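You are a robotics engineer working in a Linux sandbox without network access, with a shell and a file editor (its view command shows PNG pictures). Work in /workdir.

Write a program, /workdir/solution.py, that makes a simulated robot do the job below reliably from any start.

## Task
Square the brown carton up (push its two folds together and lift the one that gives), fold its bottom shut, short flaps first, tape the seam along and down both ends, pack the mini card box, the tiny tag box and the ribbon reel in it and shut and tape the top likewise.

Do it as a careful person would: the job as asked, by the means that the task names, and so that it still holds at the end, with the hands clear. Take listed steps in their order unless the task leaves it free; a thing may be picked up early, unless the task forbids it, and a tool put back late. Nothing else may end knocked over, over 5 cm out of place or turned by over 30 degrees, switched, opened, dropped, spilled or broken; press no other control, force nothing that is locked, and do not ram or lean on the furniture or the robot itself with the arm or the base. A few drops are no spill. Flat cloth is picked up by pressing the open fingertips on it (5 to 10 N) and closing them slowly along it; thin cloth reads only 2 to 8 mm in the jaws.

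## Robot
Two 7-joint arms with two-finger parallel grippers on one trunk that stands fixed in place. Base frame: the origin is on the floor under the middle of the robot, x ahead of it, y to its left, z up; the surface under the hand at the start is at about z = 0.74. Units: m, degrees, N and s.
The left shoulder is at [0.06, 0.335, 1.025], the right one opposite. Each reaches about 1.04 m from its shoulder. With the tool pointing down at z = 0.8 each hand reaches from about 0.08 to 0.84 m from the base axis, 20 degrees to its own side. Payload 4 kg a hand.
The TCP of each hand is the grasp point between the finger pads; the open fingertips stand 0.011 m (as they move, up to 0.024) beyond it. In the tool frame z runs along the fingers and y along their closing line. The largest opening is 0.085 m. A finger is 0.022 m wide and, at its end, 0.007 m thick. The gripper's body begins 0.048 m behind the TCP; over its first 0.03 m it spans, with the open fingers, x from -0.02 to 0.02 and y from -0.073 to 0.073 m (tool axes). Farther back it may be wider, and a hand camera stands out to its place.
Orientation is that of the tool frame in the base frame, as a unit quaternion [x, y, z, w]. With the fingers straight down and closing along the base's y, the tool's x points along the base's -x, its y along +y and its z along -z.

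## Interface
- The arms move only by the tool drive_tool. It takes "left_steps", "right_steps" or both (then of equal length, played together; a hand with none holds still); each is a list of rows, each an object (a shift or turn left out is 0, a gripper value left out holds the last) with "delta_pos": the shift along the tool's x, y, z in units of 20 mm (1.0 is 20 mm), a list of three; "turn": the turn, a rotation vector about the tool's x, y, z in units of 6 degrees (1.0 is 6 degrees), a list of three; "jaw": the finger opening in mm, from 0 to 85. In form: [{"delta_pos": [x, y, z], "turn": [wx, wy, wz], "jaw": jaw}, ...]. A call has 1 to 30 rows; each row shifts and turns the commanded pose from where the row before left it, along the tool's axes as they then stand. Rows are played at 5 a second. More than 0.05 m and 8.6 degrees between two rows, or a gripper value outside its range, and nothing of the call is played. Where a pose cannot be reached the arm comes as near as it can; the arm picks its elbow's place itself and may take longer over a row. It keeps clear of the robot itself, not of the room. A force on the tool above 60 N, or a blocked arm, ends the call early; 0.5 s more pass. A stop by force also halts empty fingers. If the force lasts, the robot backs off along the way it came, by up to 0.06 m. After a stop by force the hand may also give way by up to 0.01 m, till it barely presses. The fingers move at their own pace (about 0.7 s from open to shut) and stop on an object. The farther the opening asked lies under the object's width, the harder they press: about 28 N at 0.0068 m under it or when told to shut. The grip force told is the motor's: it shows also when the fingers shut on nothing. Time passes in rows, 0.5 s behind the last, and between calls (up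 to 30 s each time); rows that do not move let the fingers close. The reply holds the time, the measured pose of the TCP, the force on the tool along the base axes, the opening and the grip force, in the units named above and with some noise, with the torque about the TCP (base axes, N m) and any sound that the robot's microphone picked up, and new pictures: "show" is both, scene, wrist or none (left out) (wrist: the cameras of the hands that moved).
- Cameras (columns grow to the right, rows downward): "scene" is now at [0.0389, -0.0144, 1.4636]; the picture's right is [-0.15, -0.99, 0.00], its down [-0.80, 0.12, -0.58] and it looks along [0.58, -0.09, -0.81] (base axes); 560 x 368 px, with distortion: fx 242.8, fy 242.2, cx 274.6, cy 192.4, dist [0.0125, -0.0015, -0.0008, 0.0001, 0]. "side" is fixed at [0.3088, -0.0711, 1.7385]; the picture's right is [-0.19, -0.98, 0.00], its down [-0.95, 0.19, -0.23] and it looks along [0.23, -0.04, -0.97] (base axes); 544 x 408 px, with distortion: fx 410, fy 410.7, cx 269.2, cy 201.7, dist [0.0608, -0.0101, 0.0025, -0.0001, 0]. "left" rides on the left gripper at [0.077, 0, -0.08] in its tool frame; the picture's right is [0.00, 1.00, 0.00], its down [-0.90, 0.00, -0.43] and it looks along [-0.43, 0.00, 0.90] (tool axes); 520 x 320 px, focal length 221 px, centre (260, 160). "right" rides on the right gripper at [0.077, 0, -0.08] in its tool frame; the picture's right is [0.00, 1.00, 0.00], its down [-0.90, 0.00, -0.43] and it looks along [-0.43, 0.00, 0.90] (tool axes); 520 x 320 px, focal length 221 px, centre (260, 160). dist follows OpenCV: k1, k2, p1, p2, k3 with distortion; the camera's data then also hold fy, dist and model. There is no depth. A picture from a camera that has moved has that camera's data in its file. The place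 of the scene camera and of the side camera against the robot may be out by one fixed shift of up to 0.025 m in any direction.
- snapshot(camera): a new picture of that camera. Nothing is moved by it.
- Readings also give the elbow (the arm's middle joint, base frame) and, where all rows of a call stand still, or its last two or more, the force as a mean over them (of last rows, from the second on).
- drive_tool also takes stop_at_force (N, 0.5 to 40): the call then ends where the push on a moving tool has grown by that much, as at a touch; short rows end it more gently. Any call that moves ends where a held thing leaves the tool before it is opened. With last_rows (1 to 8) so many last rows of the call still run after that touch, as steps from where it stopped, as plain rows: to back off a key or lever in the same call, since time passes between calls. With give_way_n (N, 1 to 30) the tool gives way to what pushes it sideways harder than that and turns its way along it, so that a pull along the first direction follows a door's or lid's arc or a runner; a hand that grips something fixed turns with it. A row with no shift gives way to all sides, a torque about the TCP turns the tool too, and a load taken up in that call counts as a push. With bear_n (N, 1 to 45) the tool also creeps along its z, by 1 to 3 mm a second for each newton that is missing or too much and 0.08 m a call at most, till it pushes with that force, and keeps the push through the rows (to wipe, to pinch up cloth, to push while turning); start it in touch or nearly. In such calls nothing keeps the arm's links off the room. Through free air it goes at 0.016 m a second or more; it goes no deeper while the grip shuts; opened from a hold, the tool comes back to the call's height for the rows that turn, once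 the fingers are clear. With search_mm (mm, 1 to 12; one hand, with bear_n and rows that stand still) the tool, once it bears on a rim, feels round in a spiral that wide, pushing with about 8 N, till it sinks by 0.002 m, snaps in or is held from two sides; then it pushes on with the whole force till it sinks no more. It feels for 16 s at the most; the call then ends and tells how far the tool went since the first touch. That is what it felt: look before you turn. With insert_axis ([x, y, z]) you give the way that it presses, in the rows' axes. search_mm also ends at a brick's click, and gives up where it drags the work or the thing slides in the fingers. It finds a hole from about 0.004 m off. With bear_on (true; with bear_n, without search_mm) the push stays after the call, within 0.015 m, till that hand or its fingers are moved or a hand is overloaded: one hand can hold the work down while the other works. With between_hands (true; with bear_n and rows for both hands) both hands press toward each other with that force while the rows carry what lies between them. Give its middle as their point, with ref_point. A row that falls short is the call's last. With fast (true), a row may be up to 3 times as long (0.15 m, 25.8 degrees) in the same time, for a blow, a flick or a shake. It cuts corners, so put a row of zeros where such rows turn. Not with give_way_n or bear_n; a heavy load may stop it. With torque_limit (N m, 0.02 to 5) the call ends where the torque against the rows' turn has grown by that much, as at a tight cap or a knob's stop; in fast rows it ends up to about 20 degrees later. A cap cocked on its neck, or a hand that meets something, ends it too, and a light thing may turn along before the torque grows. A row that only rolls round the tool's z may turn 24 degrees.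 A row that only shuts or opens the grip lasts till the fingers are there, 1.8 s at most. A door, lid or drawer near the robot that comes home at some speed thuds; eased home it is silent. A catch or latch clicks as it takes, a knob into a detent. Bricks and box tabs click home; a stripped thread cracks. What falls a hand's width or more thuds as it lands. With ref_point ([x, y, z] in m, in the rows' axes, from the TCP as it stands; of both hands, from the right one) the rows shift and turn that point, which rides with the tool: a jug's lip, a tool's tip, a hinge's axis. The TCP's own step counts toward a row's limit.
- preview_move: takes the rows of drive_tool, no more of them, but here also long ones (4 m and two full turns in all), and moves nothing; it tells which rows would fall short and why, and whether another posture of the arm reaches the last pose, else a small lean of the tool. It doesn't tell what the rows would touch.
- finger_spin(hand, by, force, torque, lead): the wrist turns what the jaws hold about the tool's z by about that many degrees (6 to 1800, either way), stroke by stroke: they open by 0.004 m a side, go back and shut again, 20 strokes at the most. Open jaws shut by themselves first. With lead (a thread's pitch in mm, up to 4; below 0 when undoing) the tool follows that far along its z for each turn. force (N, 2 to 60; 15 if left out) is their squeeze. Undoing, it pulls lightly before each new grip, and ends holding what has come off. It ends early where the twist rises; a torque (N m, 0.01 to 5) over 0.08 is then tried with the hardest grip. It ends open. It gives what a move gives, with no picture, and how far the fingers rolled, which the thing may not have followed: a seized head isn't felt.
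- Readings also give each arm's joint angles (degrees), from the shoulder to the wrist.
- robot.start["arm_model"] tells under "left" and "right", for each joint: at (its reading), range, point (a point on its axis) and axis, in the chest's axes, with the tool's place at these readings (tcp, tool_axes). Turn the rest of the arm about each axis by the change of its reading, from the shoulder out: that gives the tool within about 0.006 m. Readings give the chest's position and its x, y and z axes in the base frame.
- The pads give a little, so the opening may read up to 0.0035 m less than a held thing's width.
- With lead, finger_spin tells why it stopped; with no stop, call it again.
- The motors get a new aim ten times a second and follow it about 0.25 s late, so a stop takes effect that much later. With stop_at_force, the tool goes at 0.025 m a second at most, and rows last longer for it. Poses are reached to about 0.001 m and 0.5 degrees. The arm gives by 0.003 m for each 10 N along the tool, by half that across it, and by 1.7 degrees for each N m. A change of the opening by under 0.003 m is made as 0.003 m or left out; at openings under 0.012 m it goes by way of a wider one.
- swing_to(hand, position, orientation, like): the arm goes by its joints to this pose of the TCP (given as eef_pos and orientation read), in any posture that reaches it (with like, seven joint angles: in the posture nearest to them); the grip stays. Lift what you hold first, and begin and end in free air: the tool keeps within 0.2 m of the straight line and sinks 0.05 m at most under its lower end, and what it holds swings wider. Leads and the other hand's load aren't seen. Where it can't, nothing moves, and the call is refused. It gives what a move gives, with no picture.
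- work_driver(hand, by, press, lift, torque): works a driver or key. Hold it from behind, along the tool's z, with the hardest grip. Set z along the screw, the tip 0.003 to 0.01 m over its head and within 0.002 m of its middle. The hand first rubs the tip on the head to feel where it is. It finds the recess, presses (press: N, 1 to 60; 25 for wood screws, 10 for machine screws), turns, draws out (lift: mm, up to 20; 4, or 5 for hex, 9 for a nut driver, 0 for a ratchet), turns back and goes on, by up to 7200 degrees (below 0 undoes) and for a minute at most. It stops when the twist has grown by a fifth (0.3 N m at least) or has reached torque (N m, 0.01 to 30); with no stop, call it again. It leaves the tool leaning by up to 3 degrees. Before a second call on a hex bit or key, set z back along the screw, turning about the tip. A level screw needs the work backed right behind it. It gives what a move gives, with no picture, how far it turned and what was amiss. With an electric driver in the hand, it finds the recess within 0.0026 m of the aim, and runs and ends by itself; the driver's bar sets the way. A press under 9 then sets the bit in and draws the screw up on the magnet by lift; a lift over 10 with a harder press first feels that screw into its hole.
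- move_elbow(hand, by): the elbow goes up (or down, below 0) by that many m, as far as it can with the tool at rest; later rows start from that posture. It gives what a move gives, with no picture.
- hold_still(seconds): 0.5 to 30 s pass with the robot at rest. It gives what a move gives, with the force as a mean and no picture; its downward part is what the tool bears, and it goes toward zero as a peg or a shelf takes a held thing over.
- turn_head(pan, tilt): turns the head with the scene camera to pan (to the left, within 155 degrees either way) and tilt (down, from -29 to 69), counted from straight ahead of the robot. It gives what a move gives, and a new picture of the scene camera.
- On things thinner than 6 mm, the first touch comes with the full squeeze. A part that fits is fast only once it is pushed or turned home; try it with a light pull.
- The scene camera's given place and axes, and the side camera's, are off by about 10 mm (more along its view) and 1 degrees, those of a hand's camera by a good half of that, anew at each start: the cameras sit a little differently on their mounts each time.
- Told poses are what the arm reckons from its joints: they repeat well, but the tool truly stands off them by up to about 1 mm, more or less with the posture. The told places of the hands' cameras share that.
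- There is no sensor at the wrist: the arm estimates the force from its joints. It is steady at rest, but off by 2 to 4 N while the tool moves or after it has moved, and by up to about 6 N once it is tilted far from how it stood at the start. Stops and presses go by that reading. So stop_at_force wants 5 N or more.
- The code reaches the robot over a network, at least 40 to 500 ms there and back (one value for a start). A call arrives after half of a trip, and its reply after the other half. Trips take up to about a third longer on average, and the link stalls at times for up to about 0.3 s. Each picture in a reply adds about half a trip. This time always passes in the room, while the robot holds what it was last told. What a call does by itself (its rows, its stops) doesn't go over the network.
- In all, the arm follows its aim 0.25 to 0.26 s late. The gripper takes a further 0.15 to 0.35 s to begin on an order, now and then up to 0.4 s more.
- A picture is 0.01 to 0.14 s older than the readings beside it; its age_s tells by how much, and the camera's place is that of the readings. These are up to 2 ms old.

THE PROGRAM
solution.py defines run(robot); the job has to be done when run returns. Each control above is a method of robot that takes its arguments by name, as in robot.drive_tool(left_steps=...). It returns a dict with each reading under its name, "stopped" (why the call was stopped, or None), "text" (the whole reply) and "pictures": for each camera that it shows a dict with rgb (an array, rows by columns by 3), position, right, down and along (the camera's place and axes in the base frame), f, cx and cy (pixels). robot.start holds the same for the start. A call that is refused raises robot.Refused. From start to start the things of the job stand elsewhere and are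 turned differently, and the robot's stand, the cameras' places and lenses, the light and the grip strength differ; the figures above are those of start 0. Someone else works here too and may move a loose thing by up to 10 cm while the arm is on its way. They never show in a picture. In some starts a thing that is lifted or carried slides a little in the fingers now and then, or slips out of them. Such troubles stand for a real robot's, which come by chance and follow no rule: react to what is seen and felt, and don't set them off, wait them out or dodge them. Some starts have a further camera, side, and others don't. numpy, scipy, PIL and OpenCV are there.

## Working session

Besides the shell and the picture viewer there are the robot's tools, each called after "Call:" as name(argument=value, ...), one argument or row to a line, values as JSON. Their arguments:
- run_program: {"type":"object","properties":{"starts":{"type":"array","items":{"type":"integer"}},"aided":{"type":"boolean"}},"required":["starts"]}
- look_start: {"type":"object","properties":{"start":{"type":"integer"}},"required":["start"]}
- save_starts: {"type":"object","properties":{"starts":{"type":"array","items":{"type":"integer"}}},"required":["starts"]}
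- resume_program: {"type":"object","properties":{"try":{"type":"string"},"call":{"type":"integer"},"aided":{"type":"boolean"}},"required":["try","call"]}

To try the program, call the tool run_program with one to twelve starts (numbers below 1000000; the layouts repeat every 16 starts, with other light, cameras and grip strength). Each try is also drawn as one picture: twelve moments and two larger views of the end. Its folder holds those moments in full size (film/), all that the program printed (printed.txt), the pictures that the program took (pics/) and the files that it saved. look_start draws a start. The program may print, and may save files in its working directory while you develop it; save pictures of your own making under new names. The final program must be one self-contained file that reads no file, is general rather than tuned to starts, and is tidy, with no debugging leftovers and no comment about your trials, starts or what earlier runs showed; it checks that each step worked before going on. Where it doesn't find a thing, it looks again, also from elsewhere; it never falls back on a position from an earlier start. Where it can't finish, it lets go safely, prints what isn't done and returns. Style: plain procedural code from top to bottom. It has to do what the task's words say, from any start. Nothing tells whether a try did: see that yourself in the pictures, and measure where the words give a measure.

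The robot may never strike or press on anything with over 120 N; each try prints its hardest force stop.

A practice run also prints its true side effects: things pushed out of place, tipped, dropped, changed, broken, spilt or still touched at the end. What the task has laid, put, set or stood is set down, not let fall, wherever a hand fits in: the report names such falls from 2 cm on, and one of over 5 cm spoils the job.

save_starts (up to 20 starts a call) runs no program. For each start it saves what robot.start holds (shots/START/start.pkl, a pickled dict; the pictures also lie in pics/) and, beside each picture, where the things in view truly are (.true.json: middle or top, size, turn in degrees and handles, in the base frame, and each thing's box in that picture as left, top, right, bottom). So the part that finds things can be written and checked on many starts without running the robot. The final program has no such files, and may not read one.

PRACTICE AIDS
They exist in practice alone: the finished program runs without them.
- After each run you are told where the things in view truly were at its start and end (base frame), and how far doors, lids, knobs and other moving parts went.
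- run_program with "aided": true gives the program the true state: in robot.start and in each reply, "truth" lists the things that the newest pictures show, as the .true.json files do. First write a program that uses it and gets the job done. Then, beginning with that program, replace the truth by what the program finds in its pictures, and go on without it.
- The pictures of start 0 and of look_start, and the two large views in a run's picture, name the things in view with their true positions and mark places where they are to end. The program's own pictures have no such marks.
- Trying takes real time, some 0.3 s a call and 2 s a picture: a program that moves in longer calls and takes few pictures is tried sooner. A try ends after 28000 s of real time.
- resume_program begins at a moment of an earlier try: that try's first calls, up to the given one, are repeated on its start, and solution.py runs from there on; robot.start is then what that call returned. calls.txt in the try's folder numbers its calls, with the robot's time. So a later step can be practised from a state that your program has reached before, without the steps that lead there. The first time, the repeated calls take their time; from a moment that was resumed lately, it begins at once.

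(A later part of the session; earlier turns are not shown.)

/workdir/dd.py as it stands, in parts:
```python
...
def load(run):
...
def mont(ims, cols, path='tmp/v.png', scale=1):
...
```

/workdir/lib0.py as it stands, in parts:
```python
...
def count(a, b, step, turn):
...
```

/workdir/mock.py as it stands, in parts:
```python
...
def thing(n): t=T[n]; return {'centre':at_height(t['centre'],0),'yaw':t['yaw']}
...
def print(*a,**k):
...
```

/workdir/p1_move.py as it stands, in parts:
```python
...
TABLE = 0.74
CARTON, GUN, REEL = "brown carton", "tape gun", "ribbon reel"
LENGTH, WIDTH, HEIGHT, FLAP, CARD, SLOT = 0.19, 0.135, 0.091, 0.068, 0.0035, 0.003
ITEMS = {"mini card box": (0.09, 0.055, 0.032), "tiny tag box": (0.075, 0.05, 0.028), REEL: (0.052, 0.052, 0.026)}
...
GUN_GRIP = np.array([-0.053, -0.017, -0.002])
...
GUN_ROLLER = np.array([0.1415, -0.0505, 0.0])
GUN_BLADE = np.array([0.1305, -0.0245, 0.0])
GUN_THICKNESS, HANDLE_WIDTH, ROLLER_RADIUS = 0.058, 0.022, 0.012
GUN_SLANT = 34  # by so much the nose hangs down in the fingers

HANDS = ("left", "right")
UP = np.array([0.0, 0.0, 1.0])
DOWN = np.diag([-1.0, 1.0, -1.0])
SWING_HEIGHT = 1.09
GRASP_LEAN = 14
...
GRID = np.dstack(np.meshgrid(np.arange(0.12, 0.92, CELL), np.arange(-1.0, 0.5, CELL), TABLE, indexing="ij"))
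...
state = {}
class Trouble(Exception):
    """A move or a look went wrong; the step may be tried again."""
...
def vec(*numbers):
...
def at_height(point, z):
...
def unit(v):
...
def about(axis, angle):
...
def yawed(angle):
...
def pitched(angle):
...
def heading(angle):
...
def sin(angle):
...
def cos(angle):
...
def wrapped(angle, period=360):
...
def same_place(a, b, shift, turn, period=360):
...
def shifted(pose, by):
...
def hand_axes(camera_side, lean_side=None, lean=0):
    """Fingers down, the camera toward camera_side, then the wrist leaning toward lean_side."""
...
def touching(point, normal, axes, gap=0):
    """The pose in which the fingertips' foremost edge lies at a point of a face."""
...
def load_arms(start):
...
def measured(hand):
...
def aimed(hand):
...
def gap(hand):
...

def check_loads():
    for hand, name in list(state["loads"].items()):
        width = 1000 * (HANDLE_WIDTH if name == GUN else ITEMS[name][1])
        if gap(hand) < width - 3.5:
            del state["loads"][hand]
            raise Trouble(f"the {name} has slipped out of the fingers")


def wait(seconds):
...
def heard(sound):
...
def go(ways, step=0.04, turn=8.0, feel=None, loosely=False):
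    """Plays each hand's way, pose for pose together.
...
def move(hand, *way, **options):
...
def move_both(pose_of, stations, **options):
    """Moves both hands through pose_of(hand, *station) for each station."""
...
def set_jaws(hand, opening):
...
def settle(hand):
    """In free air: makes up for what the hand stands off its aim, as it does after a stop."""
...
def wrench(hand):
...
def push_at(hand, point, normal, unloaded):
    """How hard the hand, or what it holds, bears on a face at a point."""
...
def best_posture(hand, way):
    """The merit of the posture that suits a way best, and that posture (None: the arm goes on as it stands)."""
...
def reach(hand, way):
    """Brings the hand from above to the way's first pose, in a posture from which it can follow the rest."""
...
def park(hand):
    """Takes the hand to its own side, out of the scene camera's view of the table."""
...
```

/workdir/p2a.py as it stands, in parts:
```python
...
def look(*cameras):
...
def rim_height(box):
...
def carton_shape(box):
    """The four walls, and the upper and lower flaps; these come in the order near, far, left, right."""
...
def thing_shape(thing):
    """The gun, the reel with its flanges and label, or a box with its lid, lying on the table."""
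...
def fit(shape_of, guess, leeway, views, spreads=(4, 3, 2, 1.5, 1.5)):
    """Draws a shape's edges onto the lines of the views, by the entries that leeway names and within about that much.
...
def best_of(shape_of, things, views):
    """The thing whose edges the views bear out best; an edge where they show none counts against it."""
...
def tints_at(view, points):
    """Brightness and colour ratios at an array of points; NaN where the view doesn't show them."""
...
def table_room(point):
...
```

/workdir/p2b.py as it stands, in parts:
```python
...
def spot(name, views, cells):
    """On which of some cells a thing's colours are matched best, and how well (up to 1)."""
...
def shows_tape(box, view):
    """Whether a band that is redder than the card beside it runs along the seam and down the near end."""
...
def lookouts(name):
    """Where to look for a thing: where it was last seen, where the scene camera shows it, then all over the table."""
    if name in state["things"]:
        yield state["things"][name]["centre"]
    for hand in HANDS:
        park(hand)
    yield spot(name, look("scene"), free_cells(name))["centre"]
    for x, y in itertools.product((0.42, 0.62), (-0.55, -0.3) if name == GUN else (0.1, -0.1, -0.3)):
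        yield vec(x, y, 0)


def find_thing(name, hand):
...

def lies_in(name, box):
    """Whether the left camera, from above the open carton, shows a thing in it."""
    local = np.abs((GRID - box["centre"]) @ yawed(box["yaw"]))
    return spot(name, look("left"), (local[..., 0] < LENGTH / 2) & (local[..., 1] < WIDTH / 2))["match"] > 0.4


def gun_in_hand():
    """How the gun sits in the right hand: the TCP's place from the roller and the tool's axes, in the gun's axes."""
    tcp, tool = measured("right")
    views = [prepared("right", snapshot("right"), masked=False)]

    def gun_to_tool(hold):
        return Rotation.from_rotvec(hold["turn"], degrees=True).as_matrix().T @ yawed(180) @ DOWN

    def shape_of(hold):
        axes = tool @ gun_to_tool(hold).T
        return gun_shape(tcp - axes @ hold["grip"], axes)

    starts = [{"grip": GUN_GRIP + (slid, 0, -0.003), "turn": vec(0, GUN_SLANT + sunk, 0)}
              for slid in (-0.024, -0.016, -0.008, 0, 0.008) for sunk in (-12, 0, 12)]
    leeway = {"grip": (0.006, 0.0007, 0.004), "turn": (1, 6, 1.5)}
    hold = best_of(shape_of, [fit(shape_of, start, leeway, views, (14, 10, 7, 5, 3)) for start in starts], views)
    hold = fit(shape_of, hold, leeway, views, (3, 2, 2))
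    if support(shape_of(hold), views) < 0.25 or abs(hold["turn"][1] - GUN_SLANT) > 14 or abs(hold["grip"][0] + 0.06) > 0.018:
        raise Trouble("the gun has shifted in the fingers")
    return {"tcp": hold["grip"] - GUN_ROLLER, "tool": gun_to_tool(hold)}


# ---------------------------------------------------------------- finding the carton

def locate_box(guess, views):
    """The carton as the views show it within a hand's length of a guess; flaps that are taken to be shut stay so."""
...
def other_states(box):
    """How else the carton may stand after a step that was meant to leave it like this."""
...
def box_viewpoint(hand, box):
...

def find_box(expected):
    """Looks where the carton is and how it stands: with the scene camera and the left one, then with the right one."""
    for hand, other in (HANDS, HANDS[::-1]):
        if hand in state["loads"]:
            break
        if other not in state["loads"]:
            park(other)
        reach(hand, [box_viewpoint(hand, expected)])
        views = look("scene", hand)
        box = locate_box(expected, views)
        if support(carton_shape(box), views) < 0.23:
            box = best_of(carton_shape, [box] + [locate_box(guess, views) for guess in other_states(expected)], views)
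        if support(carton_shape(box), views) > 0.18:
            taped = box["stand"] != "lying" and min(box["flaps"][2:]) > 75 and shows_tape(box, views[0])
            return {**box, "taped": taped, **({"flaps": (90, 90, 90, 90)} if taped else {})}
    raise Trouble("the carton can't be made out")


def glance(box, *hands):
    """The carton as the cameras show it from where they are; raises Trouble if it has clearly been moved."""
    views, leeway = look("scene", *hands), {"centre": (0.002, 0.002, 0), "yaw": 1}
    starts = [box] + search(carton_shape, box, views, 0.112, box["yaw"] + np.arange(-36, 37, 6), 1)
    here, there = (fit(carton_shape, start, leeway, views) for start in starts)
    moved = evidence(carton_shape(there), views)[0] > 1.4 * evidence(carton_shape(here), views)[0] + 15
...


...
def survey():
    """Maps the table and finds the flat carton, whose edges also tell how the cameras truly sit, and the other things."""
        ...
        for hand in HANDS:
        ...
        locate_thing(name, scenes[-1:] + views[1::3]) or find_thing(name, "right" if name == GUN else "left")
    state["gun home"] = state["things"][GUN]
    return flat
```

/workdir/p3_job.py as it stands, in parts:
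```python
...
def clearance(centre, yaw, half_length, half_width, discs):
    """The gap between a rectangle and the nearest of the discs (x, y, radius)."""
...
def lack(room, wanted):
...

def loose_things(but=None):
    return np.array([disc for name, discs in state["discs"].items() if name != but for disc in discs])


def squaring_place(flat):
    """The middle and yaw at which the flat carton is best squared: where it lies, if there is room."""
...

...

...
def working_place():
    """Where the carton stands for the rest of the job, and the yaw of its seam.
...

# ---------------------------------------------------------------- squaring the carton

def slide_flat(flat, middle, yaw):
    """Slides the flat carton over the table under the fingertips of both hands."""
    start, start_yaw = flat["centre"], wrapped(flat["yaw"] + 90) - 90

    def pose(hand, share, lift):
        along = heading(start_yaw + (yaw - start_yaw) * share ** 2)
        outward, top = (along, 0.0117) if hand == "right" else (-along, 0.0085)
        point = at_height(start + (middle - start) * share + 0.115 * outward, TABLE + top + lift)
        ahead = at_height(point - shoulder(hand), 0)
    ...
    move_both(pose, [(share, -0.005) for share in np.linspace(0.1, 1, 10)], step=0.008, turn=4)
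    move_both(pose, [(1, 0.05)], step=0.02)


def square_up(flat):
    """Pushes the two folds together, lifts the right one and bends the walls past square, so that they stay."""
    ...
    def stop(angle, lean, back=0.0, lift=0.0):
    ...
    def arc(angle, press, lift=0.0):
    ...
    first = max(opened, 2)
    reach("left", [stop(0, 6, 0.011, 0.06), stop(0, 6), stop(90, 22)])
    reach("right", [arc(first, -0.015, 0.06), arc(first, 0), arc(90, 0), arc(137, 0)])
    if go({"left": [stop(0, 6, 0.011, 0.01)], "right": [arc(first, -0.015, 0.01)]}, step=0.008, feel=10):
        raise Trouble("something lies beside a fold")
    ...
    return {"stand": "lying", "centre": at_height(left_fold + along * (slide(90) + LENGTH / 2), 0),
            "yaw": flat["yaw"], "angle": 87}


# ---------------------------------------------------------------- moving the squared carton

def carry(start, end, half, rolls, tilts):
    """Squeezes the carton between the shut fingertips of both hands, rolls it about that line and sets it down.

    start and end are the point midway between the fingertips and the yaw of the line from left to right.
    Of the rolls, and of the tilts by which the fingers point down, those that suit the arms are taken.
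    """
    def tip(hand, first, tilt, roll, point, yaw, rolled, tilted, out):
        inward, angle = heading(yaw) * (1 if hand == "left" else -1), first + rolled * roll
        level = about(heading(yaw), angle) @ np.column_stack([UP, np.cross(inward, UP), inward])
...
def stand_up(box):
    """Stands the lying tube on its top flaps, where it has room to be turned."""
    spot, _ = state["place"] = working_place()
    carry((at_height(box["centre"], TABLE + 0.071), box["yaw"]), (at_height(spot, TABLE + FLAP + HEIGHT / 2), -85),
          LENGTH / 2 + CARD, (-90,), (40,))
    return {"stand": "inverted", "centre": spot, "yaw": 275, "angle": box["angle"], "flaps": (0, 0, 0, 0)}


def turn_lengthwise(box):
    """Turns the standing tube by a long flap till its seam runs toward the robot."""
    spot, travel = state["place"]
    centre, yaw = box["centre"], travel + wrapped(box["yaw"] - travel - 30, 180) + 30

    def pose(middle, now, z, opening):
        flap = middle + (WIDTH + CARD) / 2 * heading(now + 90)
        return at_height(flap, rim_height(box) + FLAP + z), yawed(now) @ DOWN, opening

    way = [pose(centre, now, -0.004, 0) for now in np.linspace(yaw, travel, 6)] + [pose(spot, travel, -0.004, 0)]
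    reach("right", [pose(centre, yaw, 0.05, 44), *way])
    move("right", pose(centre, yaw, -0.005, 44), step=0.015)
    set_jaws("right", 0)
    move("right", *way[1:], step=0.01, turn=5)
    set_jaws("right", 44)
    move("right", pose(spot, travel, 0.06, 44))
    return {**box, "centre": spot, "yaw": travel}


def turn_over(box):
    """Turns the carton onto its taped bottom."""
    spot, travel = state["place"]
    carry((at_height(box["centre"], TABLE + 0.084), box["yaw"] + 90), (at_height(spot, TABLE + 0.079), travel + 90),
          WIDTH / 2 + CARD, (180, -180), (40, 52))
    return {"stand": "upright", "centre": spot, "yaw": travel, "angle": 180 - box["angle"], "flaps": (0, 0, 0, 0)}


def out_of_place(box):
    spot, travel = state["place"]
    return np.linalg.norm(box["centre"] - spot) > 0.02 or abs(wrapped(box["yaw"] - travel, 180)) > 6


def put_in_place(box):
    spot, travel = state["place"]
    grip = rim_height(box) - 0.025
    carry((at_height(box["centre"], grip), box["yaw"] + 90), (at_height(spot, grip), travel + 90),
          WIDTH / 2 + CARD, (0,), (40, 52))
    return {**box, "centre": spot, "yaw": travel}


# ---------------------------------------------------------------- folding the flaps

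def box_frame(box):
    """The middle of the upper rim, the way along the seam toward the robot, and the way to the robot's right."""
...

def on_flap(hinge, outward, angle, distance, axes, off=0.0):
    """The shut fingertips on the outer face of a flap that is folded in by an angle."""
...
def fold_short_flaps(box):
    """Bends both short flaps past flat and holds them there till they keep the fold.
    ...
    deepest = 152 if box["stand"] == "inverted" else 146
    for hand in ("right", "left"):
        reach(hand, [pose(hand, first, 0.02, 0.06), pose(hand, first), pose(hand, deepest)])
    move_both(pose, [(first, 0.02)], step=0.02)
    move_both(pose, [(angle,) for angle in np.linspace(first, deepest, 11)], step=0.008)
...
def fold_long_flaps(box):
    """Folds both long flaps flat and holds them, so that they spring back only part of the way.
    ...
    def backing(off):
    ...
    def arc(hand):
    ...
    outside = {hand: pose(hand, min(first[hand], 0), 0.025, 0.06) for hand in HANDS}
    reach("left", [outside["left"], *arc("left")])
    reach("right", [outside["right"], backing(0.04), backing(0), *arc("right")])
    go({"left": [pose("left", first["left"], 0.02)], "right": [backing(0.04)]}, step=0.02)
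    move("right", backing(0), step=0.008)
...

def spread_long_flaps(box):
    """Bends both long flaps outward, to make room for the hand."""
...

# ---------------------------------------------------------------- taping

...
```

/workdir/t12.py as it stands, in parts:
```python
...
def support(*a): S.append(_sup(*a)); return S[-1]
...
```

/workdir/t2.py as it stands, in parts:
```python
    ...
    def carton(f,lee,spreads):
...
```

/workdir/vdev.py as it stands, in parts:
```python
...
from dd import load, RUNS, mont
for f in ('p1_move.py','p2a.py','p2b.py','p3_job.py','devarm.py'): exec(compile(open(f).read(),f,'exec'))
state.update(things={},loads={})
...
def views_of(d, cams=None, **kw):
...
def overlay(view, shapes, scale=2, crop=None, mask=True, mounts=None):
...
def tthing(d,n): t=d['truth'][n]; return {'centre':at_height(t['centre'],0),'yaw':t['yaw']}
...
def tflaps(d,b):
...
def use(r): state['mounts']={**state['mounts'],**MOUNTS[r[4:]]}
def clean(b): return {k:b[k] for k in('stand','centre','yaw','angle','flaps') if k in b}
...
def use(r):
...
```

```bash
cd /workdir && cp p3_job.py old/p3_job_ctx9.py && python3 - <<'E'
s=open('p3_job.py').read()
def rep(a,b,n=1):
    global s
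    assert s.count(a)>=1,(a,s.count(a))
    if n==1: assert s.count(a)==1,(a,s.count(a))
    s=s.replace(a,b)
def cut(a,b,new):
    global s
    i=s.index(a); j=s.index(b,i) if b else len(s)
    s=s[:i]+new+s[j:]

cut('def loose_things(','def squaring_place','''def discs_on(thing, spots):
    return [(*(thing["centre"] + yawed(thing["yaw"]) @ vec(x, y, 0))[:2], radius) for x, y, radius in spots]


def footprint(thing):
    if thing["name"] == GUN:
        return discs_on(thing, ((-0.14, -0.017, 0.016), (-0.10, -0.017, 0.02), (-0.06, -0.017, 0.02),
                                (0.037, 0.0075, 0.058), (0.10, -0.03, 0.025), (0.14, -0.05, 0.016)))
    length, width, _ = ITEMS[thing["name"]]
    return discs_on(thing, [(side * (length - width) / 2, 0, width * (0.6 if length > width else 0.5)) for side in (-1, 1)])


def loose_things(but=None):
    return np.array([disc for name, thing in state["things"].items() if name != but for disc in footprint(thing)])


''')
rep('''# ---------------------------------------------------------------- squaring the carton

''','''# ---------------------------------------------------------------- squaring the carton

def approach(box, ways):
    """Brings the hands over their work, and makes sure that the carton still stands as it did."""
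    for hand, way in ways.items():
        reach(hand, way)
    glance(box, *ways)


''')
rep('''    for hand in HANDS:
        reach(hand, [pose(hand, 0, 0.06), pose(hand, 0, 0), pose(hand, 1, 0)])
''','''    approach(flat, {hand: [pose(hand, 0, 0.06), pose(hand, 0, 0), pose(hand, 1, 0)] for hand in HANDS})
''')
rep('''    move_both(pose, [(1, 0.05)], step=0.02)
''','''    move_both(pose, [(1, 0.05)], step=0.02)
    return {**flat, "centre": middle, "yaw": yaw}
''')
rep('''    reach("left", [stop(0, 6, 0.011, 0.06), stop(0, 6), stop(90, 22)])
    reach("right", [arc(first, -0.015, 0.06), arc(first, 0), arc(90, 0), arc(137, 0)])
''','''    approach(flat, {"left": [stop(0, 6, 0.011, 0.06), stop(0, 6), stop(90, 22)],
                    "right": [arc(first, -0.015, 0.06), arc(first, 0), arc(90, 0), arc(137, 0)]})
''')
rep('''            "yaw": flat["yaw"], "angle": 87}
''','''            "yaw": flat["yaw"], "angle": 87}


def square(flat):
    """Squares the flat carton up, where there is room for that."""
    middle, yaw = squaring_place(flat)
    goal = {"centre": middle, "yaw": yaw}
    if flat["angle"] < 10 and not same_place(flat, goal, 0.005, 3):
        flat = find_box(slide_flat(flat, middle, yaw))
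        if not same_place(flat, goal, 0.025, 8):
            raise Trouble("the flat carton didn't slide along")
    return square_up(flat)
''')
rep('def carry(start, end, half, rolls, tilts):','def carry(box, start, end, half, rolls, tilts):')
rep('''    for hand in HANDS:
        reach(hand, [pose(hand, *station) for station in whole])
    move_both(pose, whole[1:2], step=0.025)
    move_both(pose, whole[2:3], step=0.004)
    move_both(pose, aloft + [(target + 0.008 * UP, new_yaw, 1, 1, squeeze)], step=0.012, turn=5.5)
''','''    approach(box, {hand: [pose(hand, *station) for station in whole] for hand in HANDS})
    move_both(pose, whole[1:2], step=0.025)
    move_both(pose, whole[2:3], step=0.004)
    try:
        move_both(pose, aloft + [(target + 0.008 * UP, new_yaw, 1, 1, squeeze)], step=0.012, turn=5.5)
    except Trouble:
        go({hand: [(at_height(aimed(hand)[0], TABLE + 0.08), aimed(hand)[1])] for hand in HANDS}, step=0.008, feel=8, loosely=True)
        raise
''')
rep('''    carry((at_height(box["centre"], TABLE + 0.071), box["yaw"]), (at_height(spot, TABLE + FLAP + HEIGHT / 2), -85),
''','''    carry(box, (at_height(box["centre"], TABLE + 0.071), box["yaw"]), (at_height(place, TABLE + FLAP + HEIGHT / 2), -85),
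''')
rep('''    spot, _ = state["place"] = working_place()''','''    place, _ = state["place"] = working_place()''')
rep('''    return {"stand": "inverted", "centre": spot, "yaw": 275''','''    return {"stand": "inverted", "centre": place, "yaw": 275''')
cut('def turn_lengthwise','# ---------------------------------------------------------------- folding','''def turn_lengthwise(box):
    """Turns the standing tube by a long flap till its seam runs toward the robot."""
    place, travel = state["place"]
    centre, yaw = box["centre"], travel + wrapped(box["yaw"] - travel - 30, 180) + 30

    def pose(middle, now, z, opening):
        flap = middle + (WIDTH + CARD) / 2 * heading(now + 90)
        return at_height(flap, rim_height(box) + FLAP + z), yawed(now) @ DOWN, opening

    way = [pose(centre, now, -0.004, 0) for now in np.linspace(yaw, travel, 6)] + [pose(place, travel, -0.004, 0)]
    approach(box, {"right": [pose(centre, yaw, 0.05, 44), *way]})
    move("right", pose(centre, yaw, -0.005, 44), step=0.015)
    try:
        set_jaws("right", 0)
        move("right", *way[1:], step=0.01, turn=5)
    finally:
        set_jaws("right", 44)
    move("right", pose(place, travel, 0.06, 44))
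    return {**box, "centre": place, "yaw": travel}


def turn_over(box):
    """Turns the carton onto its taped bottom."""
    place, travel = state["place"]
    carry(box, (at_height(box["centre"], TABLE + 0.084), box["yaw"] + 90), (at_height(place, TABLE + 0.079), travel + 90),
          WIDTH / 2 + CARD, (180, -180), (40, 52))
    return {"stand": "upright", "centre": place, "yaw": travel, "angle": 180 - box["angle"], "flaps": (0, 0, 0, 0)}


def in_place(box):
    place, travel = state["place"]
    return same_place(box, {"centre": place, "yaw": travel}, 0.02, 6)


def put_in_place(box):
    place, travel = state["place"]
    if abs(wrapped(box["yaw"] - travel)) > 25 and max(np.abs(box["flaps"])) < 12:
        return turn_lengthwise(box)
    grip = rim_height(box) - 0.025
    carry(box, (at_height(box["centre"], grip), box["yaw"] + 90), (at_height(place, grip), travel + 90),
          WIDTH / 2 + CARD, (0,), (40, 52))
    return {**box, "centre": place, "yaw": travel}


''')
cut('def box_frame','def on_flap','')
rep('''    for hand in ("right", "left"):
        reach(hand, [pose(hand, first, 0.02, 0.06), pose(hand, first), pose(hand, deepest)])
''','''    approach(box, {hand: [pose(hand, first, 0.02, 0.06), pose(hand, first), pose(hand, deepest)] for hand in HANDS[::-1]})
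''')
rep('''    reach("left", [outside["left"], *arc("left")])
    reach("right", [outside["right"], backing(0.04), backing(0), *arc("right")])
''','''    approach(box, {"left": [outside["left"], *arc("left")], "right": [outside["right"], backing(0.04), backing(0), *arc("right")]})
''')
rep('''def spread_long_flaps''','''def fold_flaps(box):
    """Folds the short flaps till they lie flat enough, then the long ones over them."""
    if not in_place(box):
        box = find_box(put_in_place(box))
    for attempt in range(3):
        if max(box["flaps"][2:]) < 25 and (attempt == 0 or min(box["flaps"][:2]) < 80):
            box = find_box(fold_short_flaps(box))
    if max(box["flaps"][2:]) < 25 and min(box["flaps"][:2]) < 70:
        raise Trouble("a short flap doesn't stay folded")
    return fold_long_flaps(box)


def spread_long_flaps''')
rep('''    for hand in HANDS:
        reach(hand, [pose(hand, 0, -0.02, 0.08), pose(hand, 0, 0.02), pose(hand, -50)])
''','''    approach(box, {hand: [pose(hand, 0, -0.02, 0.08), pose(hand, 0, 0.02), pose(hand, -50)] for hand in HANDS})
''')
cut('# ---------------------------------------------------------------- taping',None,'''# ---------------------------------------------------------------- holding things

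def grip(hand, name, grasp, opening):
    """Lowers the open fingers round a thing and closes them on it."""
    if move(hand, grasp, step=0.008, feel=10):
        raise Trouble(f"the fingers met something over the {name}")
    set_jaws(hand, opening)
    wait(0.5)
    if abs(gap(hand) - held_width(name) + 0.5) > 2.2:
        set_jaws(hand, grasp[2])
        raise Trouble(f"the fingers didn't close on the {name}")
    state["loads"][hand] = name


def let_go(hand, opening):
    del state["loads"][hand]
    set_jaws(hand, opening)
    wait(0.5)


# ---------------------------------------------------------------- taping

def gun_axes(travel, tilt):
    """The gun upright on the line of travel: nose down at tilt 0, and ahead of the handle above 0."""
    along = heading(travel)
    nose, roll_side = along * sin(tilt) - UP * cos(tilt), -along * cos(tilt) - UP * sin(tilt)
    return np.column_stack([nose, roll_side, np.cross(nose, roll_side)])


def gun_grasp(gun):
    axes = yawed(gun["yaw"])
    return at_height(gun["centre"], TABLE + GUN_THICKNESS / 2) + axes @ GUN_GRIP, axes @ yawed(180) @ DOWN


def gun_rest(slant=33):
    """Where the gun hangs between table and carton, with the fingers slanting down to it."""
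    return vec(0.42, -0.44, 1.12), gun_axes(185, 0) @ pitched(-slant) @ yawed(180) @ DOWN


def gun_rising(gun):
    """The way along which the gun turns in the fingers, by its weight, while its nose stays on the table."""
    grasp = gun_grasp(gun)
    return [shifted(grasp, 0.203 * (sin(slant) * UP + (1 - cos(slant)) * grasp[1][:, 0])) for slant in (11, 22, GUN_SLANT)]


def gun_leaving(gun):
    """The way on from there to the rest, round the side that the wrist allows."""
    position, axes = shifted(gun_rising(gun)[-1], 0.15 * UP)
    halfway = (position + gun_rest()[0]) / 2, yawed((-115 - wrapped(gun["yaw"] - 30)) / 2) @ axes
    return [(position, axes), halfway, gun_rest(80), gun_rest()]


def take_gun():
    """Takes the gun by its handle and lets it sink to a slant in the fingers, where they hold it best against twist."""
    gun = find_thing(GUN, "right")
    grasp = (*gun_grasp(gun), 50)
    reach("right", [shifted(grasp, 0.07 * UP), grasp, *gun_rising(gun), *gun_leaving(gun)])
    look_again(gun, "right")
    state.setdefault("gun home", gun)
    grip("right", GUN, grasp, 19)
    move("right", *gun_rising(gun), step=0.008)
    set_jaws("right", 0)
    wait(0.5)
    move("right", *gun_leaving(gun), step=0.03, turn=6)


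def put_gun_back():
    """Lays the gun down where it was taken from; the place is kept in mind till the gun is seen to lie there."""
    home = state["gun home"]
    rising, grasp = gun_rising(home), gun_grasp(home)
    move("right", *gun_leaving(home)[::-1], shifted(rising[-1], 0.04 * UP), step=0.03, turn=6)
    move("right", *rising[::-1], shifted(grasp, 0.002 * UP), step=0.008)
    let_go("right", 50)
    move("right", shifted(grasp, 0.12 * UP))
    state["things"][GUN] = home
    if same_place(find_thing(GUN, "right"), home, 0.03, 15):
        del state["gun home"]


def return_gun(box):
    take_gun()
    put_gun_back()
    return box


def lay_tape(box, held):
    """Rolls the tape up the far end, along the seam and down the near end, and cuts it there.

    x runs along the seam from its middle toward the robot, z up from the rim; both tell the roller's axle.
    """
    def gun_pose(x, z, tilt):
        rim, along, _ = box_frame(box)
        axes = gun_axes(box["yaw"], tilt)
        return rim + x * along + (z + 0.0025) * UP + axes @ (held["grip"] - GUN_ROLLER), axes @ held["tool"]

    def press(end, z, tilt, depth, force, stiffness):
        """Presses the roller from free air on the near (1) or far (-1) end, and returns the x that gives the force."""
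        rim, along, _ = box_frame(box)
        settle("right")
        unloaded = wrench("right")
        for attempt in range(3):
            move("right", gun_pose(end * (off_wall - depth), z, tilt), step=0.004)
            felt = push_at("right", rim + end * off_wall * along + z * UP, end * along, unloaded)
            if abs(felt - force) < 0.15 * force or attempt == 2:
                return end * (off_wall - depth)
            depth += np.clip(0.7 * (force - felt) / stiffness, -0.003, 0.004)

    def hold(z):
        rim, along, _ = box_frame(box)
        back = heading(box["yaw"] - 35)
        return touching(rim + 0.07 * along + (CARD + z) * UP, UP, hand_axes(-back, back, 24), 56)

    def pin(z, aside):
        rim, along, across = box_frame(box)
        return touching(rim - 0.062 * along - aside * across + (CARD + z) * UP, UP, hand_axes(-along, -across, 45))

    wall = LENGTH / 2 + CARD
    off_wall, top = wall + ROLLER_RADIUS, ROLLER_RADIUS - 0.005
    beside = shifted(hold(0.06), -0.15 * heading(box["yaw"] + 90))
    reach("left", [hold(0.09), hold(0), beside, pin(0.05, 0.1), pin(0, 0)])
    move("left", hold(0.05), hold(-0.011), step=0.008)
    box = glance({**box, "flaps": (90, 90, 90, 90)}, "left")

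    move("right", gun_pose(-0.11, 0.06, -18), gun_pose(-0.124, 0.03, -12), step=0.025)
    for force in (5.8, 6.8, 7.8):
        held = gun_in_hand() or held
        move("right", gun_pose(-0.122, -0.058, 2), step=0.025)
        far = press(-1, -0.058, 2, 0.003 * force + 0.0006, force, 300)
        move("right", gun_pose(far, -0.012, -5), step=0.004, turn=3)
        if heard("rip"):
            break
        move("right", gun_pose(-0.124, -0.012, -5), gun_pose(-0.124, 0.03, -12), step=0.012)
    else:
        raise Trouble("the tape doesn't stick on the far end")
    move("right", gun_pose(far, -0.005, -6), gun_pose(far, 0.015, -9), gun_pose(0.008 - wall, top, -10), step=0.004, turn=3)
    move("right", gun_pose(0, top, 0), step=0.008)

    move("left", hold(0.03), beside, pin(0.05, 0.1), pin(0.015, 0.053), step=0.03, turn=6)
    move("left", pin(-0.012, 0.053), step=0.006)
    move("right", gun_pose(0, top, 0), gun_pose(wall - 0.002, top, 0), step=0.008)
    move("left", pin(0.01, 0.053), pin(0.01, 0), pin(-0.014, 0), step=0.008)

    move("right", gun_pose(wall + 0.004, 0.012, 0), gun_pose(wall + 0.012, 0.014, -20), gun_pose(wall + 0.016, 0.012, -57),
         step=0.008, turn=5)
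    held = gun_in_hand() or held
    move("right", gun_pose(off_wall + 0.007, -0.004, -57), step=0.006)
    near = press(1, -0.004, -57, 0.011, 6.5, 580)
    move("right", gun_pose(near, -0.06, -57), step=0.004)
    for tilt in (-48, -40, -33):
        blade = gun_axes(box["yaw"], tilt) @ (GUN_ROLLER - GUN_BLADE) @ heading(box["yaw"])
        move("right", gun_pose(near + 0.002 + max(0, blade - ROLLER_RADIUS), -0.06, tilt), step=0.006, turn=3)
        if heard("snap"):
            break
    move("right", gun_pose(0.145, -0.06, max(tilt, -40)), step=0.006)
    move("right", gun_pose(0.15, 0.05, -25), gun_rest(), step=0.025, turn=6)
    move("left", pin(0.03, 0), pin(0.10, 0.10))
    return box


def tape_seam(box):
    if not in_place(box):
        box = find_box(put_in_place(box))
    take_gun()
    held = gun_in_hand()
    if not held or abs(held["slant"] - GUN_SLANT) > 14 or abs(held["grip"][0] - GUN_GRIP[0] + 0.007) > 0.018:
        raise Trouble("the gun has shifted in the fingers")
    box = state["box"] = lay_tape(find_box(box), held)
    put_gun_back()
    return box


# ---------------------------------------------------------------- packing

def grasp_height(name):
    return max(ITEMS[name][2] - 0.002, 0.027)


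def grasp_for(item, box):
    """The best grasp of a thing across its width, or None where the arm can't take it as it lies."""
    name = item["name"]
    flaps = np.array(discs_on(box, itertools.product((-0.07, 0, 0.07), (-0.07, 0.07), (0.03,))))

    def grasp(azimuth):
        axes = hand_axes(heading(azimuth), -heading(azimuth), GRASP_LEAN)
        return at_height(item["centre"], TABLE + grasp_height(name)) - 0.004 * heading(azimuth), axes, held_width(name) + 24

    def worth(azimuth):
        pose = grasp(azimuth)
        for_fingers = clearance(pose[0], azimuth, 0.012, pose[2] / 2000 + 0.008, loose_things(but=name))
        for_hand = clearance(pose[0], azimuth, 0.08, 0.065, flaps)
        comfort = best_posture("left", [shifted(pose, 0.06 * UP), pose])[0]
        return min(comfort, 24) - 100 * (comfort < 2) - 2000 * (lack(for_fingers, 0.005) + lack(for_hand, 0.005))

    turns = range(0, 360, 45) if name == REEL else (0, 180)
    best, azimuth = max((worth(item["yaw"] + turn), item["yaw"] + turn) for turn in turns)
    return grasp(azimuth) if best > -50 else None


def draw_nearer(item):
    """Hooks the fingertips behind a thing that lies too far off and draws it over the table."""
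    inward = unit(vec(0.2, 0.25, 0) - item["centre"])
    behind = np.hypot(*ITEMS[item["name"]][:2]) / 2 + 0.02

    def pose(drawn, lift):
        tip = at_height(item["centre"], TABLE + 0.008 + lift) + (drawn - behind) * inward
        return touching(tip, UP, hand_axes(-inward, inward, 30), 22)

    if table_room(item["centre"] + 0.11 * inward) < 0.03:
        raise Trouble(f"the {item['name']} can't be taken where it lies")
    reach("left", [pose(0, 0.06), pose(0, 0), pose(0.13, 0)])
    move("left", pose(0, 0), step=0.008, feel=10)
    move("left", pose(0.13, 0), pose(0.12, 0.01), pose(0.11, 0.07), step=0.008)
    item["centre"] = item["centre"] + 0.10 * inward


def pick_up(name, box):
    item = find_thing(name, "left")
    if grasp_for(item, box) is None:
        draw_nearer(item)
        item = find_thing(name, "left")
    grasp = state["taken"] = grasp_for(item, box)
    if grasp is None:
        raise Trouble(f"the {name} can't be taken where it lies")
    reach("left", [shifted(grasp, 0.05 * UP), grasp])
    look_again(item, "left")
    grip("left", name, grasp, held_width(name) - 5)
    move("left", shifted(grasp[:2], 0.05 * UP), step=0.015)


def set_back():
    """Sets the thing in the left hand down where it was taken from."""
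    grasp = state["taken"]
    reach("left", [shifted(grasp[:2], 0.06 * UP), grasp[:2]])
    move("left", grasp[:2], step=0.008, feel=8)
    let_go("left", grasp[2])
    move("left", shifted(grasp, 0.06 * UP))


def make_room(box):
    """Opens the fingers between the two boxes, which slides them to the ends of the carton."""
    rim, _, across = box_frame(box)

    def pose(z, opening):
        return at_height(rim + 0.005 * across, TABLE + 0.046 + z), hand_axes(across, -across, GRASP_LEAN), opening

    approach(box, {"left": [pose(0.19, 15), pose(0, 15)]})
    move("left", pose(0.05, 15), step=0.02)
    if not move("left", pose(0, 15), step=0.008, feel=8):
        move("left", *[pose(0, opening) for opening in (30, 45, 55, 63)])
        set_jaws("left", 40)
    move("left", pose(0.19, 40), step=0.025)


def pack(box, name, end):
    """Picks a thing up and sets it down in the carton: at its near end (1), its far end (-1) or the middle (0)."""
    width = ITEMS[name][1]

    def inside(z, x=1.0):
        rim, along, across = box_frame(box)
        tilt = 25 * abs(end)
        axes = about(across, -end * 25) @ hand_axes(across, -across, GRASP_LEAN)
        floor = TABLE + 2 * CARD + grasp_height(name) * cos(tilt) + width / 2 * sin(tilt)
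        return at_height(rim + end * x * (0.0705 - width / 2) * along + 0.005 * across, floor + z), axes

    if end == 0:
        make_room(box)
    pick_up(name, box)
    reach("left", [inside(0.22, 0.7), inside(0)])
    box = glance(box, "left")
    move("left", inside(0.15, 0.7))
    move("left", inside(0.06, 0.7), inside(0.03), inside(0.002), step=0.008, feel=8)
    low = aimed("left")
    if low[0][2] > inside(0.036)[0][2]:
        move("left", inside(0.2, 0.7), step=0.02)
        raise Trouble(f"the {name} met something on its way into the carton")
    let_go("left", 1000 * width + (14 if end else 8))
    move("left", shifted(low, -0.035 * low[1][:, 2]), step=0.008)
    move("left", inside(0.08, 0.6), inside(0.2, 0.6), step=0.02)
    return box


# ---------------------------------------------------------------- the job

def withdraw():
    """Takes both hands up and off the work, and puts back what they hold."""
    for hand in ("right", "left"):
        position, axes = state["aim"][hand] = measured(hand)
        back = position - 0.03 * axes[:, 2] * (hand not in state["loads"])
        if position[2] < SWING_HEIGHT - 0.05:
            move(hand, (back, axes), (at_height(back, min(back[2] + 0.2, SWING_HEIGHT)), axes), step=0.015, loosely=True)
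    if "right" in state["loads"]:
        put_gun_back()
    if "left" in state["loads"]:
        set_back()


def persist(step, done, *details):
    """Does a step till a look at the carton shows that it is done; after any trouble the hands first withdraw."""
    troubled = False
    for _ in range(ATTEMPTS):
        try:
            if troubled:
                withdraw()
                find_box(state["box"])
                troubled = False
            if done(state["box"]) or done(find_box(step(state["box"], *details))):
                return
            raise Trouble("the look after it shows it undone")
        except Trouble as trouble:
            print(f"{step.__name__}: {trouble}")
            troubled = True
    raise Trouble(f"{step.__name__} failed {ATTEMPTS} times")


def square_carton():
    survey()
    persist(square, lambda box: box["angle"] > 80)
    persist(stand_up, lambda box: box["stand"] == "inverted")


def shut_and_tape():
    persist(put_in_place, in_place)
    persist(fold_flaps, lambda box: min(box["flaps"][2:]) > 35)
    persist(tape_seam, lambda box: box["taped"])
    persist(return_gun, lambda box: "gun home" not in state)


def pack_things():
    persist(turn_over, lambda box: box["stand"] == "upright")
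    persist(spread_long_flaps, lambda box: max(box["flaps"][2:]) < -12)
    for name, end in zip(ITEMS, (-1, 1, 0)):
        persist(pack, lambda box: name in box["contents"], name, end)
        del state["things"][name]


def run(robot):
    state.clear()
    state.update(robot=robot, readings=dict(robot.start), sounds="", loads={}, things={})
    load_arms(robot.start)
    state["aim"] = {hand: measured(hand) for hand in HANDS}
    to_do = {"square the carton up": square_carton, "shut and tape its bottom": shut_and_tape,
             "pack the three things": pack_things, "shut and tape its top": shut_and_tape}
    try:
        for name, job in list(to_do.items()):
            job()
            del to_do[name]
    except Trouble as trouble:
        print(f"Given up: {trouble}. Not done: {', '.join(to_do)}.")
    for _ in range(ATTEMPTS):
        try:
            withdraw()
            for hand in HANDS:
                park(hand)
            return
        except Trouble as trouble:
            print(f"Clearing the hands: {trouble}")
''')
open('p3_job.py','w').write(s)

s=open('p1_move.py').read()
rep('''def check_loads():
    for hand, name in list(state["loads"].items()):
        width = 1000 * (HANDLE_WIDTH if name == GUN else ITEMS[name][1])
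        if gap(hand) < width - 3.5:
''','''def held_width(name):
    return 1000 * (HANDLE_WIDTH if name == GUN else ITEMS[name][1])


def check_loads():
    for hand, name in list(state["loads"].items()):
        if gap(hand) < held_width(name) - 3.5:
''')
rep('''HANDS = ("left", "right")
''','''ATTEMPTS = 5
HANDS = ("left", "right")
''')
open('p1_move.py','w').write(s)

s=open('p2b.py').read()
cut('def lies_in','def gun_in_hand','''def look_again(thing, hand):
    """A last look from just above a thing; raises Trouble if it no longer lies as it did."""
    views = look(hand)
    seen = fit(thing_shape, thing, {"centre": (0.004, 0.004, 0), "yaw": 3 * (thing["name"] != REEL)}, views, (6, 4, 3, 2))
    if support(thing_shape(seen), views) < 0.16 or not same_place(seen, thing, 0.005, 5):
        raise Trouble(f"the {thing['name']} has been moved")


def contents(box, view):
    """The things that a view from above shows in the open carton."""
    local = np.abs((GRID - box["centre"]) @ yawed(box["yaw"]))
    floor = (local[..., 0] < LENGTH / 2) & (local[..., 1] < WIDTH / 2)
    return [name for name in ITEMS if spot(name, [view], floor)["match"] > 0.4]


''')
rep('''    """How the gun sits in the right hand: the TCP's place from the roller and the tool's axes, in the gun's axes."""''',
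    '''    """How the gun sits in the right hand (the TCP and the tool's axes, in the gun's axes), or None."""''')
cut('''    if support(shape_of(hold), views) < 0.25''','''

# ---------------------------------------------------------------- finding the carton''','''    if support(shape_of(hold), views) > 0.25:
        return {"grip": hold["grip"], "tool": gun_to_tool(hold), "slant": hold["turn"][1]}
''')
cut('def find_box','def glance','''def other_places(box):
    """Where else the carton may stand after a step that was broken off."""
    centres = [box["centre"]] + ([state["place"][0]] if "place" in state else [])
    return [{**guess, "centre": centre, "yaw": guess["yaw"] + turn}
            for guess in [box] + other_states(box) for centre in centres for turn in (-50, 50)]


def find_box(expected):
    """Looks where the carton is and how it stands: with the scene camera and the left one, then with the right one."""
    for hand, other in (HANDS, HANDS[::-1]):
        if hand in state["loads"]:
            break
        if other not in state["loads"]:
            park(other)
        reach(hand, [box_viewpoint(hand, expected)])
        views = look("scene", hand)
        box = locate_box(expected, views)
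        for guesses, enough in ((other_states, 0.23), (other_places, 0.18)):
            if support(carton_shape(box), views) < enough:
                box = best_of(carton_shape, [box] + [locate_box(guess, views) for guess in guesses(expected)], views)
        if support(carton_shape(box), views) > 0.18:
            box["taped"] = box["stand"] != "lying" and min(box["flaps"][2:]) > 75 and shows_tape(box, views[0])
            box["contents"] = contents(box, views[1]) if box["stand"] == "upright" else []
            state["box"] = box
            return box
    raise Trouble("the carton can't be made out")


''')
rep('''    state["gun home"] = state["things"][GUN]
    return flat
''','''    state["box"] = flat
''')
open('p2b.py','w').write(s)
E
export OMP_NUM_THREADS=1 OPENBLAS_NUM_THREADS=1; cat > t14.py <<'E'
exec(open('vdev.py').read())
from multiprocessing import Pool
cv2.setNumThreads(1)
def one(r):
    global look
    D=load(r); use(r); out=[]
    for k,d in enumerate(D):
        if d['tag']=='box' and d['true']['stand']=='upright' and not d['stay']:
            v=views_of(d,('left',)); b=clean(d['true']); fl=tflaps(d,b)
            if max(fl)>20: continue
            local = np.abs((GRID - b["centre"]) @ yawed(b["yaw"])); floor = (local[..., 0] < LENGTH / 2) & (local[..., 1] < WIDTH / 2)
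            out.append('%s %d '%(r,k)+' '.join('%s %.2f%s'%(n.split()[1],spot(n,v,floor)['match'],'*' if n in d['truth'] and np.linalg.norm(tthing(d,n)['centre']-b['centre'])<.09 else ' ') for n in ITEMS))
        if d['tag']=='item':
            v=views_of(d); n=d['name']
            if v[0]['position'][2]-TABLE>.2: continue
            t={**tthing(d,n),'name':n}; o='%s %d %s'%(r,k,n)
            for dx in (.002,.01,.02,.05):
                seen = fit(thing_shape, {**t,'centre':t['centre']+dx*heading(k*70)}, {"centre": (0.004, 0.004, 0), "yaw": 3 * (n != REEL)}, v, (6, 4, 3, 2))
                o+=' | %.2f %.0f'%(support(thing_shape(seen),v),1000*np.linalg.norm(seen['centre']-t['centre']-dx*heading(k*70)))
            out.append(o)
    return out
if __name__=='__main__':
    for o in Pool(2).imap(one,['036_start0','043_start101','043_start106','045_start101','047_start101']): print('\n'.join(o),flush=True)
E
python3 t14.py
```

```text
036_start0 5 card 0.00  tag 0.00  reel 0.00 
036_start0 6 card 0.00  tag 0.00  reel 0.00 
036_start0 8 mini card box | 0.34 1 | 0.12 7 | 0.11 5 | 0.01 5
036_start0 10 card 0.76* tag 0.00  reel 0.10 
036_start0 12 tiny tag box | 0.32 2 | 0.14 9 | 0.07 7 | 0.04 2
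036_start0 14 card 0.76* tag 0.91* reel 0.10 
036_start0 16 ribbon reel | -0.01 2 | 0.03 1 | 0.01 1 | 0.01 5
036_start0 17 ribbon reel | 0.40 2 | 0.09 3 | 0.00 1 | 0.03 1
036_start0 20 ribbon reel | 0.35 2 | 0.02 3 | 0.01 2 | -0.00 0
036_start0 22 card 0.76* tag 0.92* reel 0.94*
043_start101 24 card 0.00  tag 0.00  reel 0.00 
043_start101 25 card 0.00  tag 0.00  reel 0.00 
043_start101 27 mini card box | 0.28 1 | 0.29 9 | 0.03 6 | 0.05 2
043_start101 29 card 0.39* tag 0.00  reel 0.20 
043_start101 31 tiny tag box | 0.25 3 | 0.16 7 | 0.11 9 | 0.05 5
043_start101 33 card 0.38* tag 0.92* reel 0.20 
043_start101 35 ribbon reel | 0.28 2 | 0.04 3 | 0.00 2 | 0.01 2
043_start101 37 card 0.40* tag 0.88* reel 0.62*
043_start106 24 card 0.00  tag 0.00  reel 0.01 
043_start106 25 card 0.00  tag 0.00  reel 0.00 
043_start106 27 mini card box | 0.34 2 | 0.20 5 | 0.11 4 | 0.04 4
043_start106 29 card 0.64* tag 0.00  reel 0.13 
043_start106 31 tiny tag box | 0.29 3 | 0.19 6 | 0.12 6 | 0.08 1
043_start106 33 card 0.63* tag 0.88* reel 0.14 
043_start106 35 ribbon reel | 0.30 1 | 0.06 3 | 0.02 2 | 0.01 1
045_start101 1 card 0.48* tag 0.92* reel 0.20 
045_start101 3 ribbon reel | 0.28 2 | 0.05 4 | 0.02 3 | 0.05 7
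045_start101 5 card 0.46* tag 0.91* reel 0.59*
047_start101 1 card 0.49* tag 0.89* reel 0.19 
047_start101 3 ribbon reel | 0.28 2 | 0.05 4 | 0.02 3 | 0.05 6
047_start101 5 card 0.44* tag 0.94* reel 0.60*
```

```bash
cd /workdir && export OMP_NUM_THREADS=1 OPENBLAS_NUM_THREADS=1; cat > t10.py <<'E'
exec(open('vdev.py').read())
ims=[]
for r,k in (('043_start101',37),('036_start0',22),('043_start106',33)):
    d=load(r)[k]; use(r); v=views_of(d,('left',))[0]
    ims.append(overlay(v,[],2,(140,40,400,260)))
    for n in ITEMS:
        t=tthing(d,n); P=at_height(t['centre'],TABLE+.036)+np.array([[(x,y,0) for x in (-.03,-.015,0,.015,.03)] for y in (-.015,0,.015)])@yawed(t['yaw']).T*(.5 if n==REEL else 1)
        print(r,k,n,np.nanpercentile((tints_at(v,P)-state['wood']['left']).reshape(-1,3),(20,50,80),axis=0).round(2).tolist())
mont(ims,3)
E
python3 t10.py
```

```text
043_start101 37 mini card box [[0.22, -0.31, -0.3], [0.35, -0.25, -0.28], [0.54, -0.2, -0.27]]
043_start101 37 tiny tag box [[-0.53, 0.25, -0.46], [-0.38, 0.52, -0.42], [-0.15, 0.6, -0.35]]
043_start101 37 ribbon reel [[0.01, -0.02, 0.07], [0.08, -0.0, 0.17], [0.15, 0.01, 0.26]]
036_start0 22 mini card box [[-0.12, -0.48, -0.28], [0.01, -0.41, -0.27], [0.25, -0.3, -0.26]]
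036_start0 22 tiny tag box [[-0.8, 0.32, -0.46], [-0.52, 0.55, -0.41], [-0.23, 0.69, -0.36]]
036_start0 22 ribbon reel [[-0.46, 0.02, 0.37], [-0.13, 0.03, 0.41], [-0.1, 0.06, 0.47]]
043_start106 33 mini card box [[-0.15, -0.42, -0.26], [0.0, -0.33, -0.25], [0.2, -0.27, -0.24]]
043_start106 33 tiny tag box [[-0.75, 0.2, -0.44], [-0.56, 0.55, -0.4], [-0.2, 0.67, -0.3]]
043_start106 33 ribbon reel [[-0.19, -0.11, -0.2], [0.03, -0.04, 0.19], [0.25, 0.04, 0.66]]
```

View /workdir/tmp/v.png

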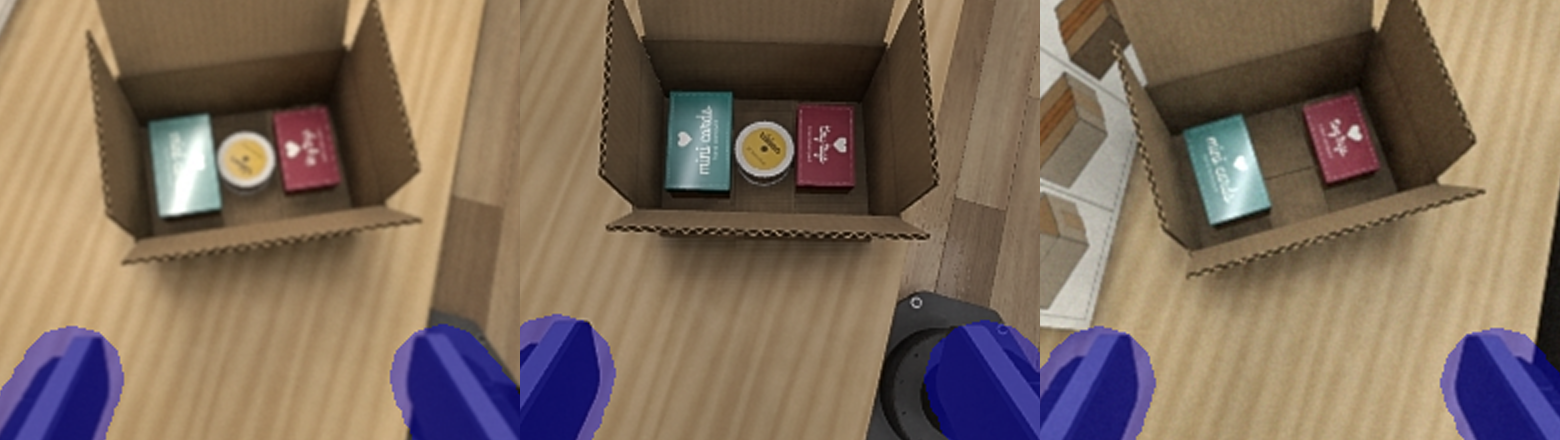

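```bash
cd /workdir && export OMP_NUM_THREADS=1 OPENBLAS_NUM_THREADS=1; sed -i "s/v=views_of(d,('left',)); b=/v=views_of(d,('scene',)); b=/; s/if d\['tag'\]=='item':/if 0:/" t14.py && python3 t14.py
```

```text
036_start0 5 card 0.00  tag 0.00  reel 0.01 
036_start0 6 card 0.00  tag 0.00  reel 0.00 
036_start0 10 card 0.88* tag 0.00  reel 0.00 
036_start0 14 card 0.88* tag 0.00* reel 0.01 
036_start0 22 card 0.88* tag 0.00* reel 0.75*
043_start101 24 card 0.00  tag 0.00  reel 0.04 
043_start101 25 card 0.00  tag 0.00  reel 0.03 
043_start101 29 card 0.88* tag 0.00  reel 0.01 
043_start101 33 card 0.89* tag 0.06* reel 0.00 
043_start101 37 card 0.89* tag 0.10* reel 0.71*
043_start106 24 card 0.01  tag 0.00  reel 0.11 
043_start106 25 card 0.00  tag 0.00  reel 0.01 
043_start106 29 card 0.91* tag 0.00  reel 0.00 
043_start106 33 card 0.91* tag 0.57* reel 0.01 
045_start101 1 card 0.91* tag 0.00* reel 0.01 
045_start101 5 card 0.89* tag 0.00* reel 0.70*
047_start101 1 card 0.91* tag 0.00* reel 0.02 
047_start101 5 card 0.90* tag 0.01* reel 0.70*
```

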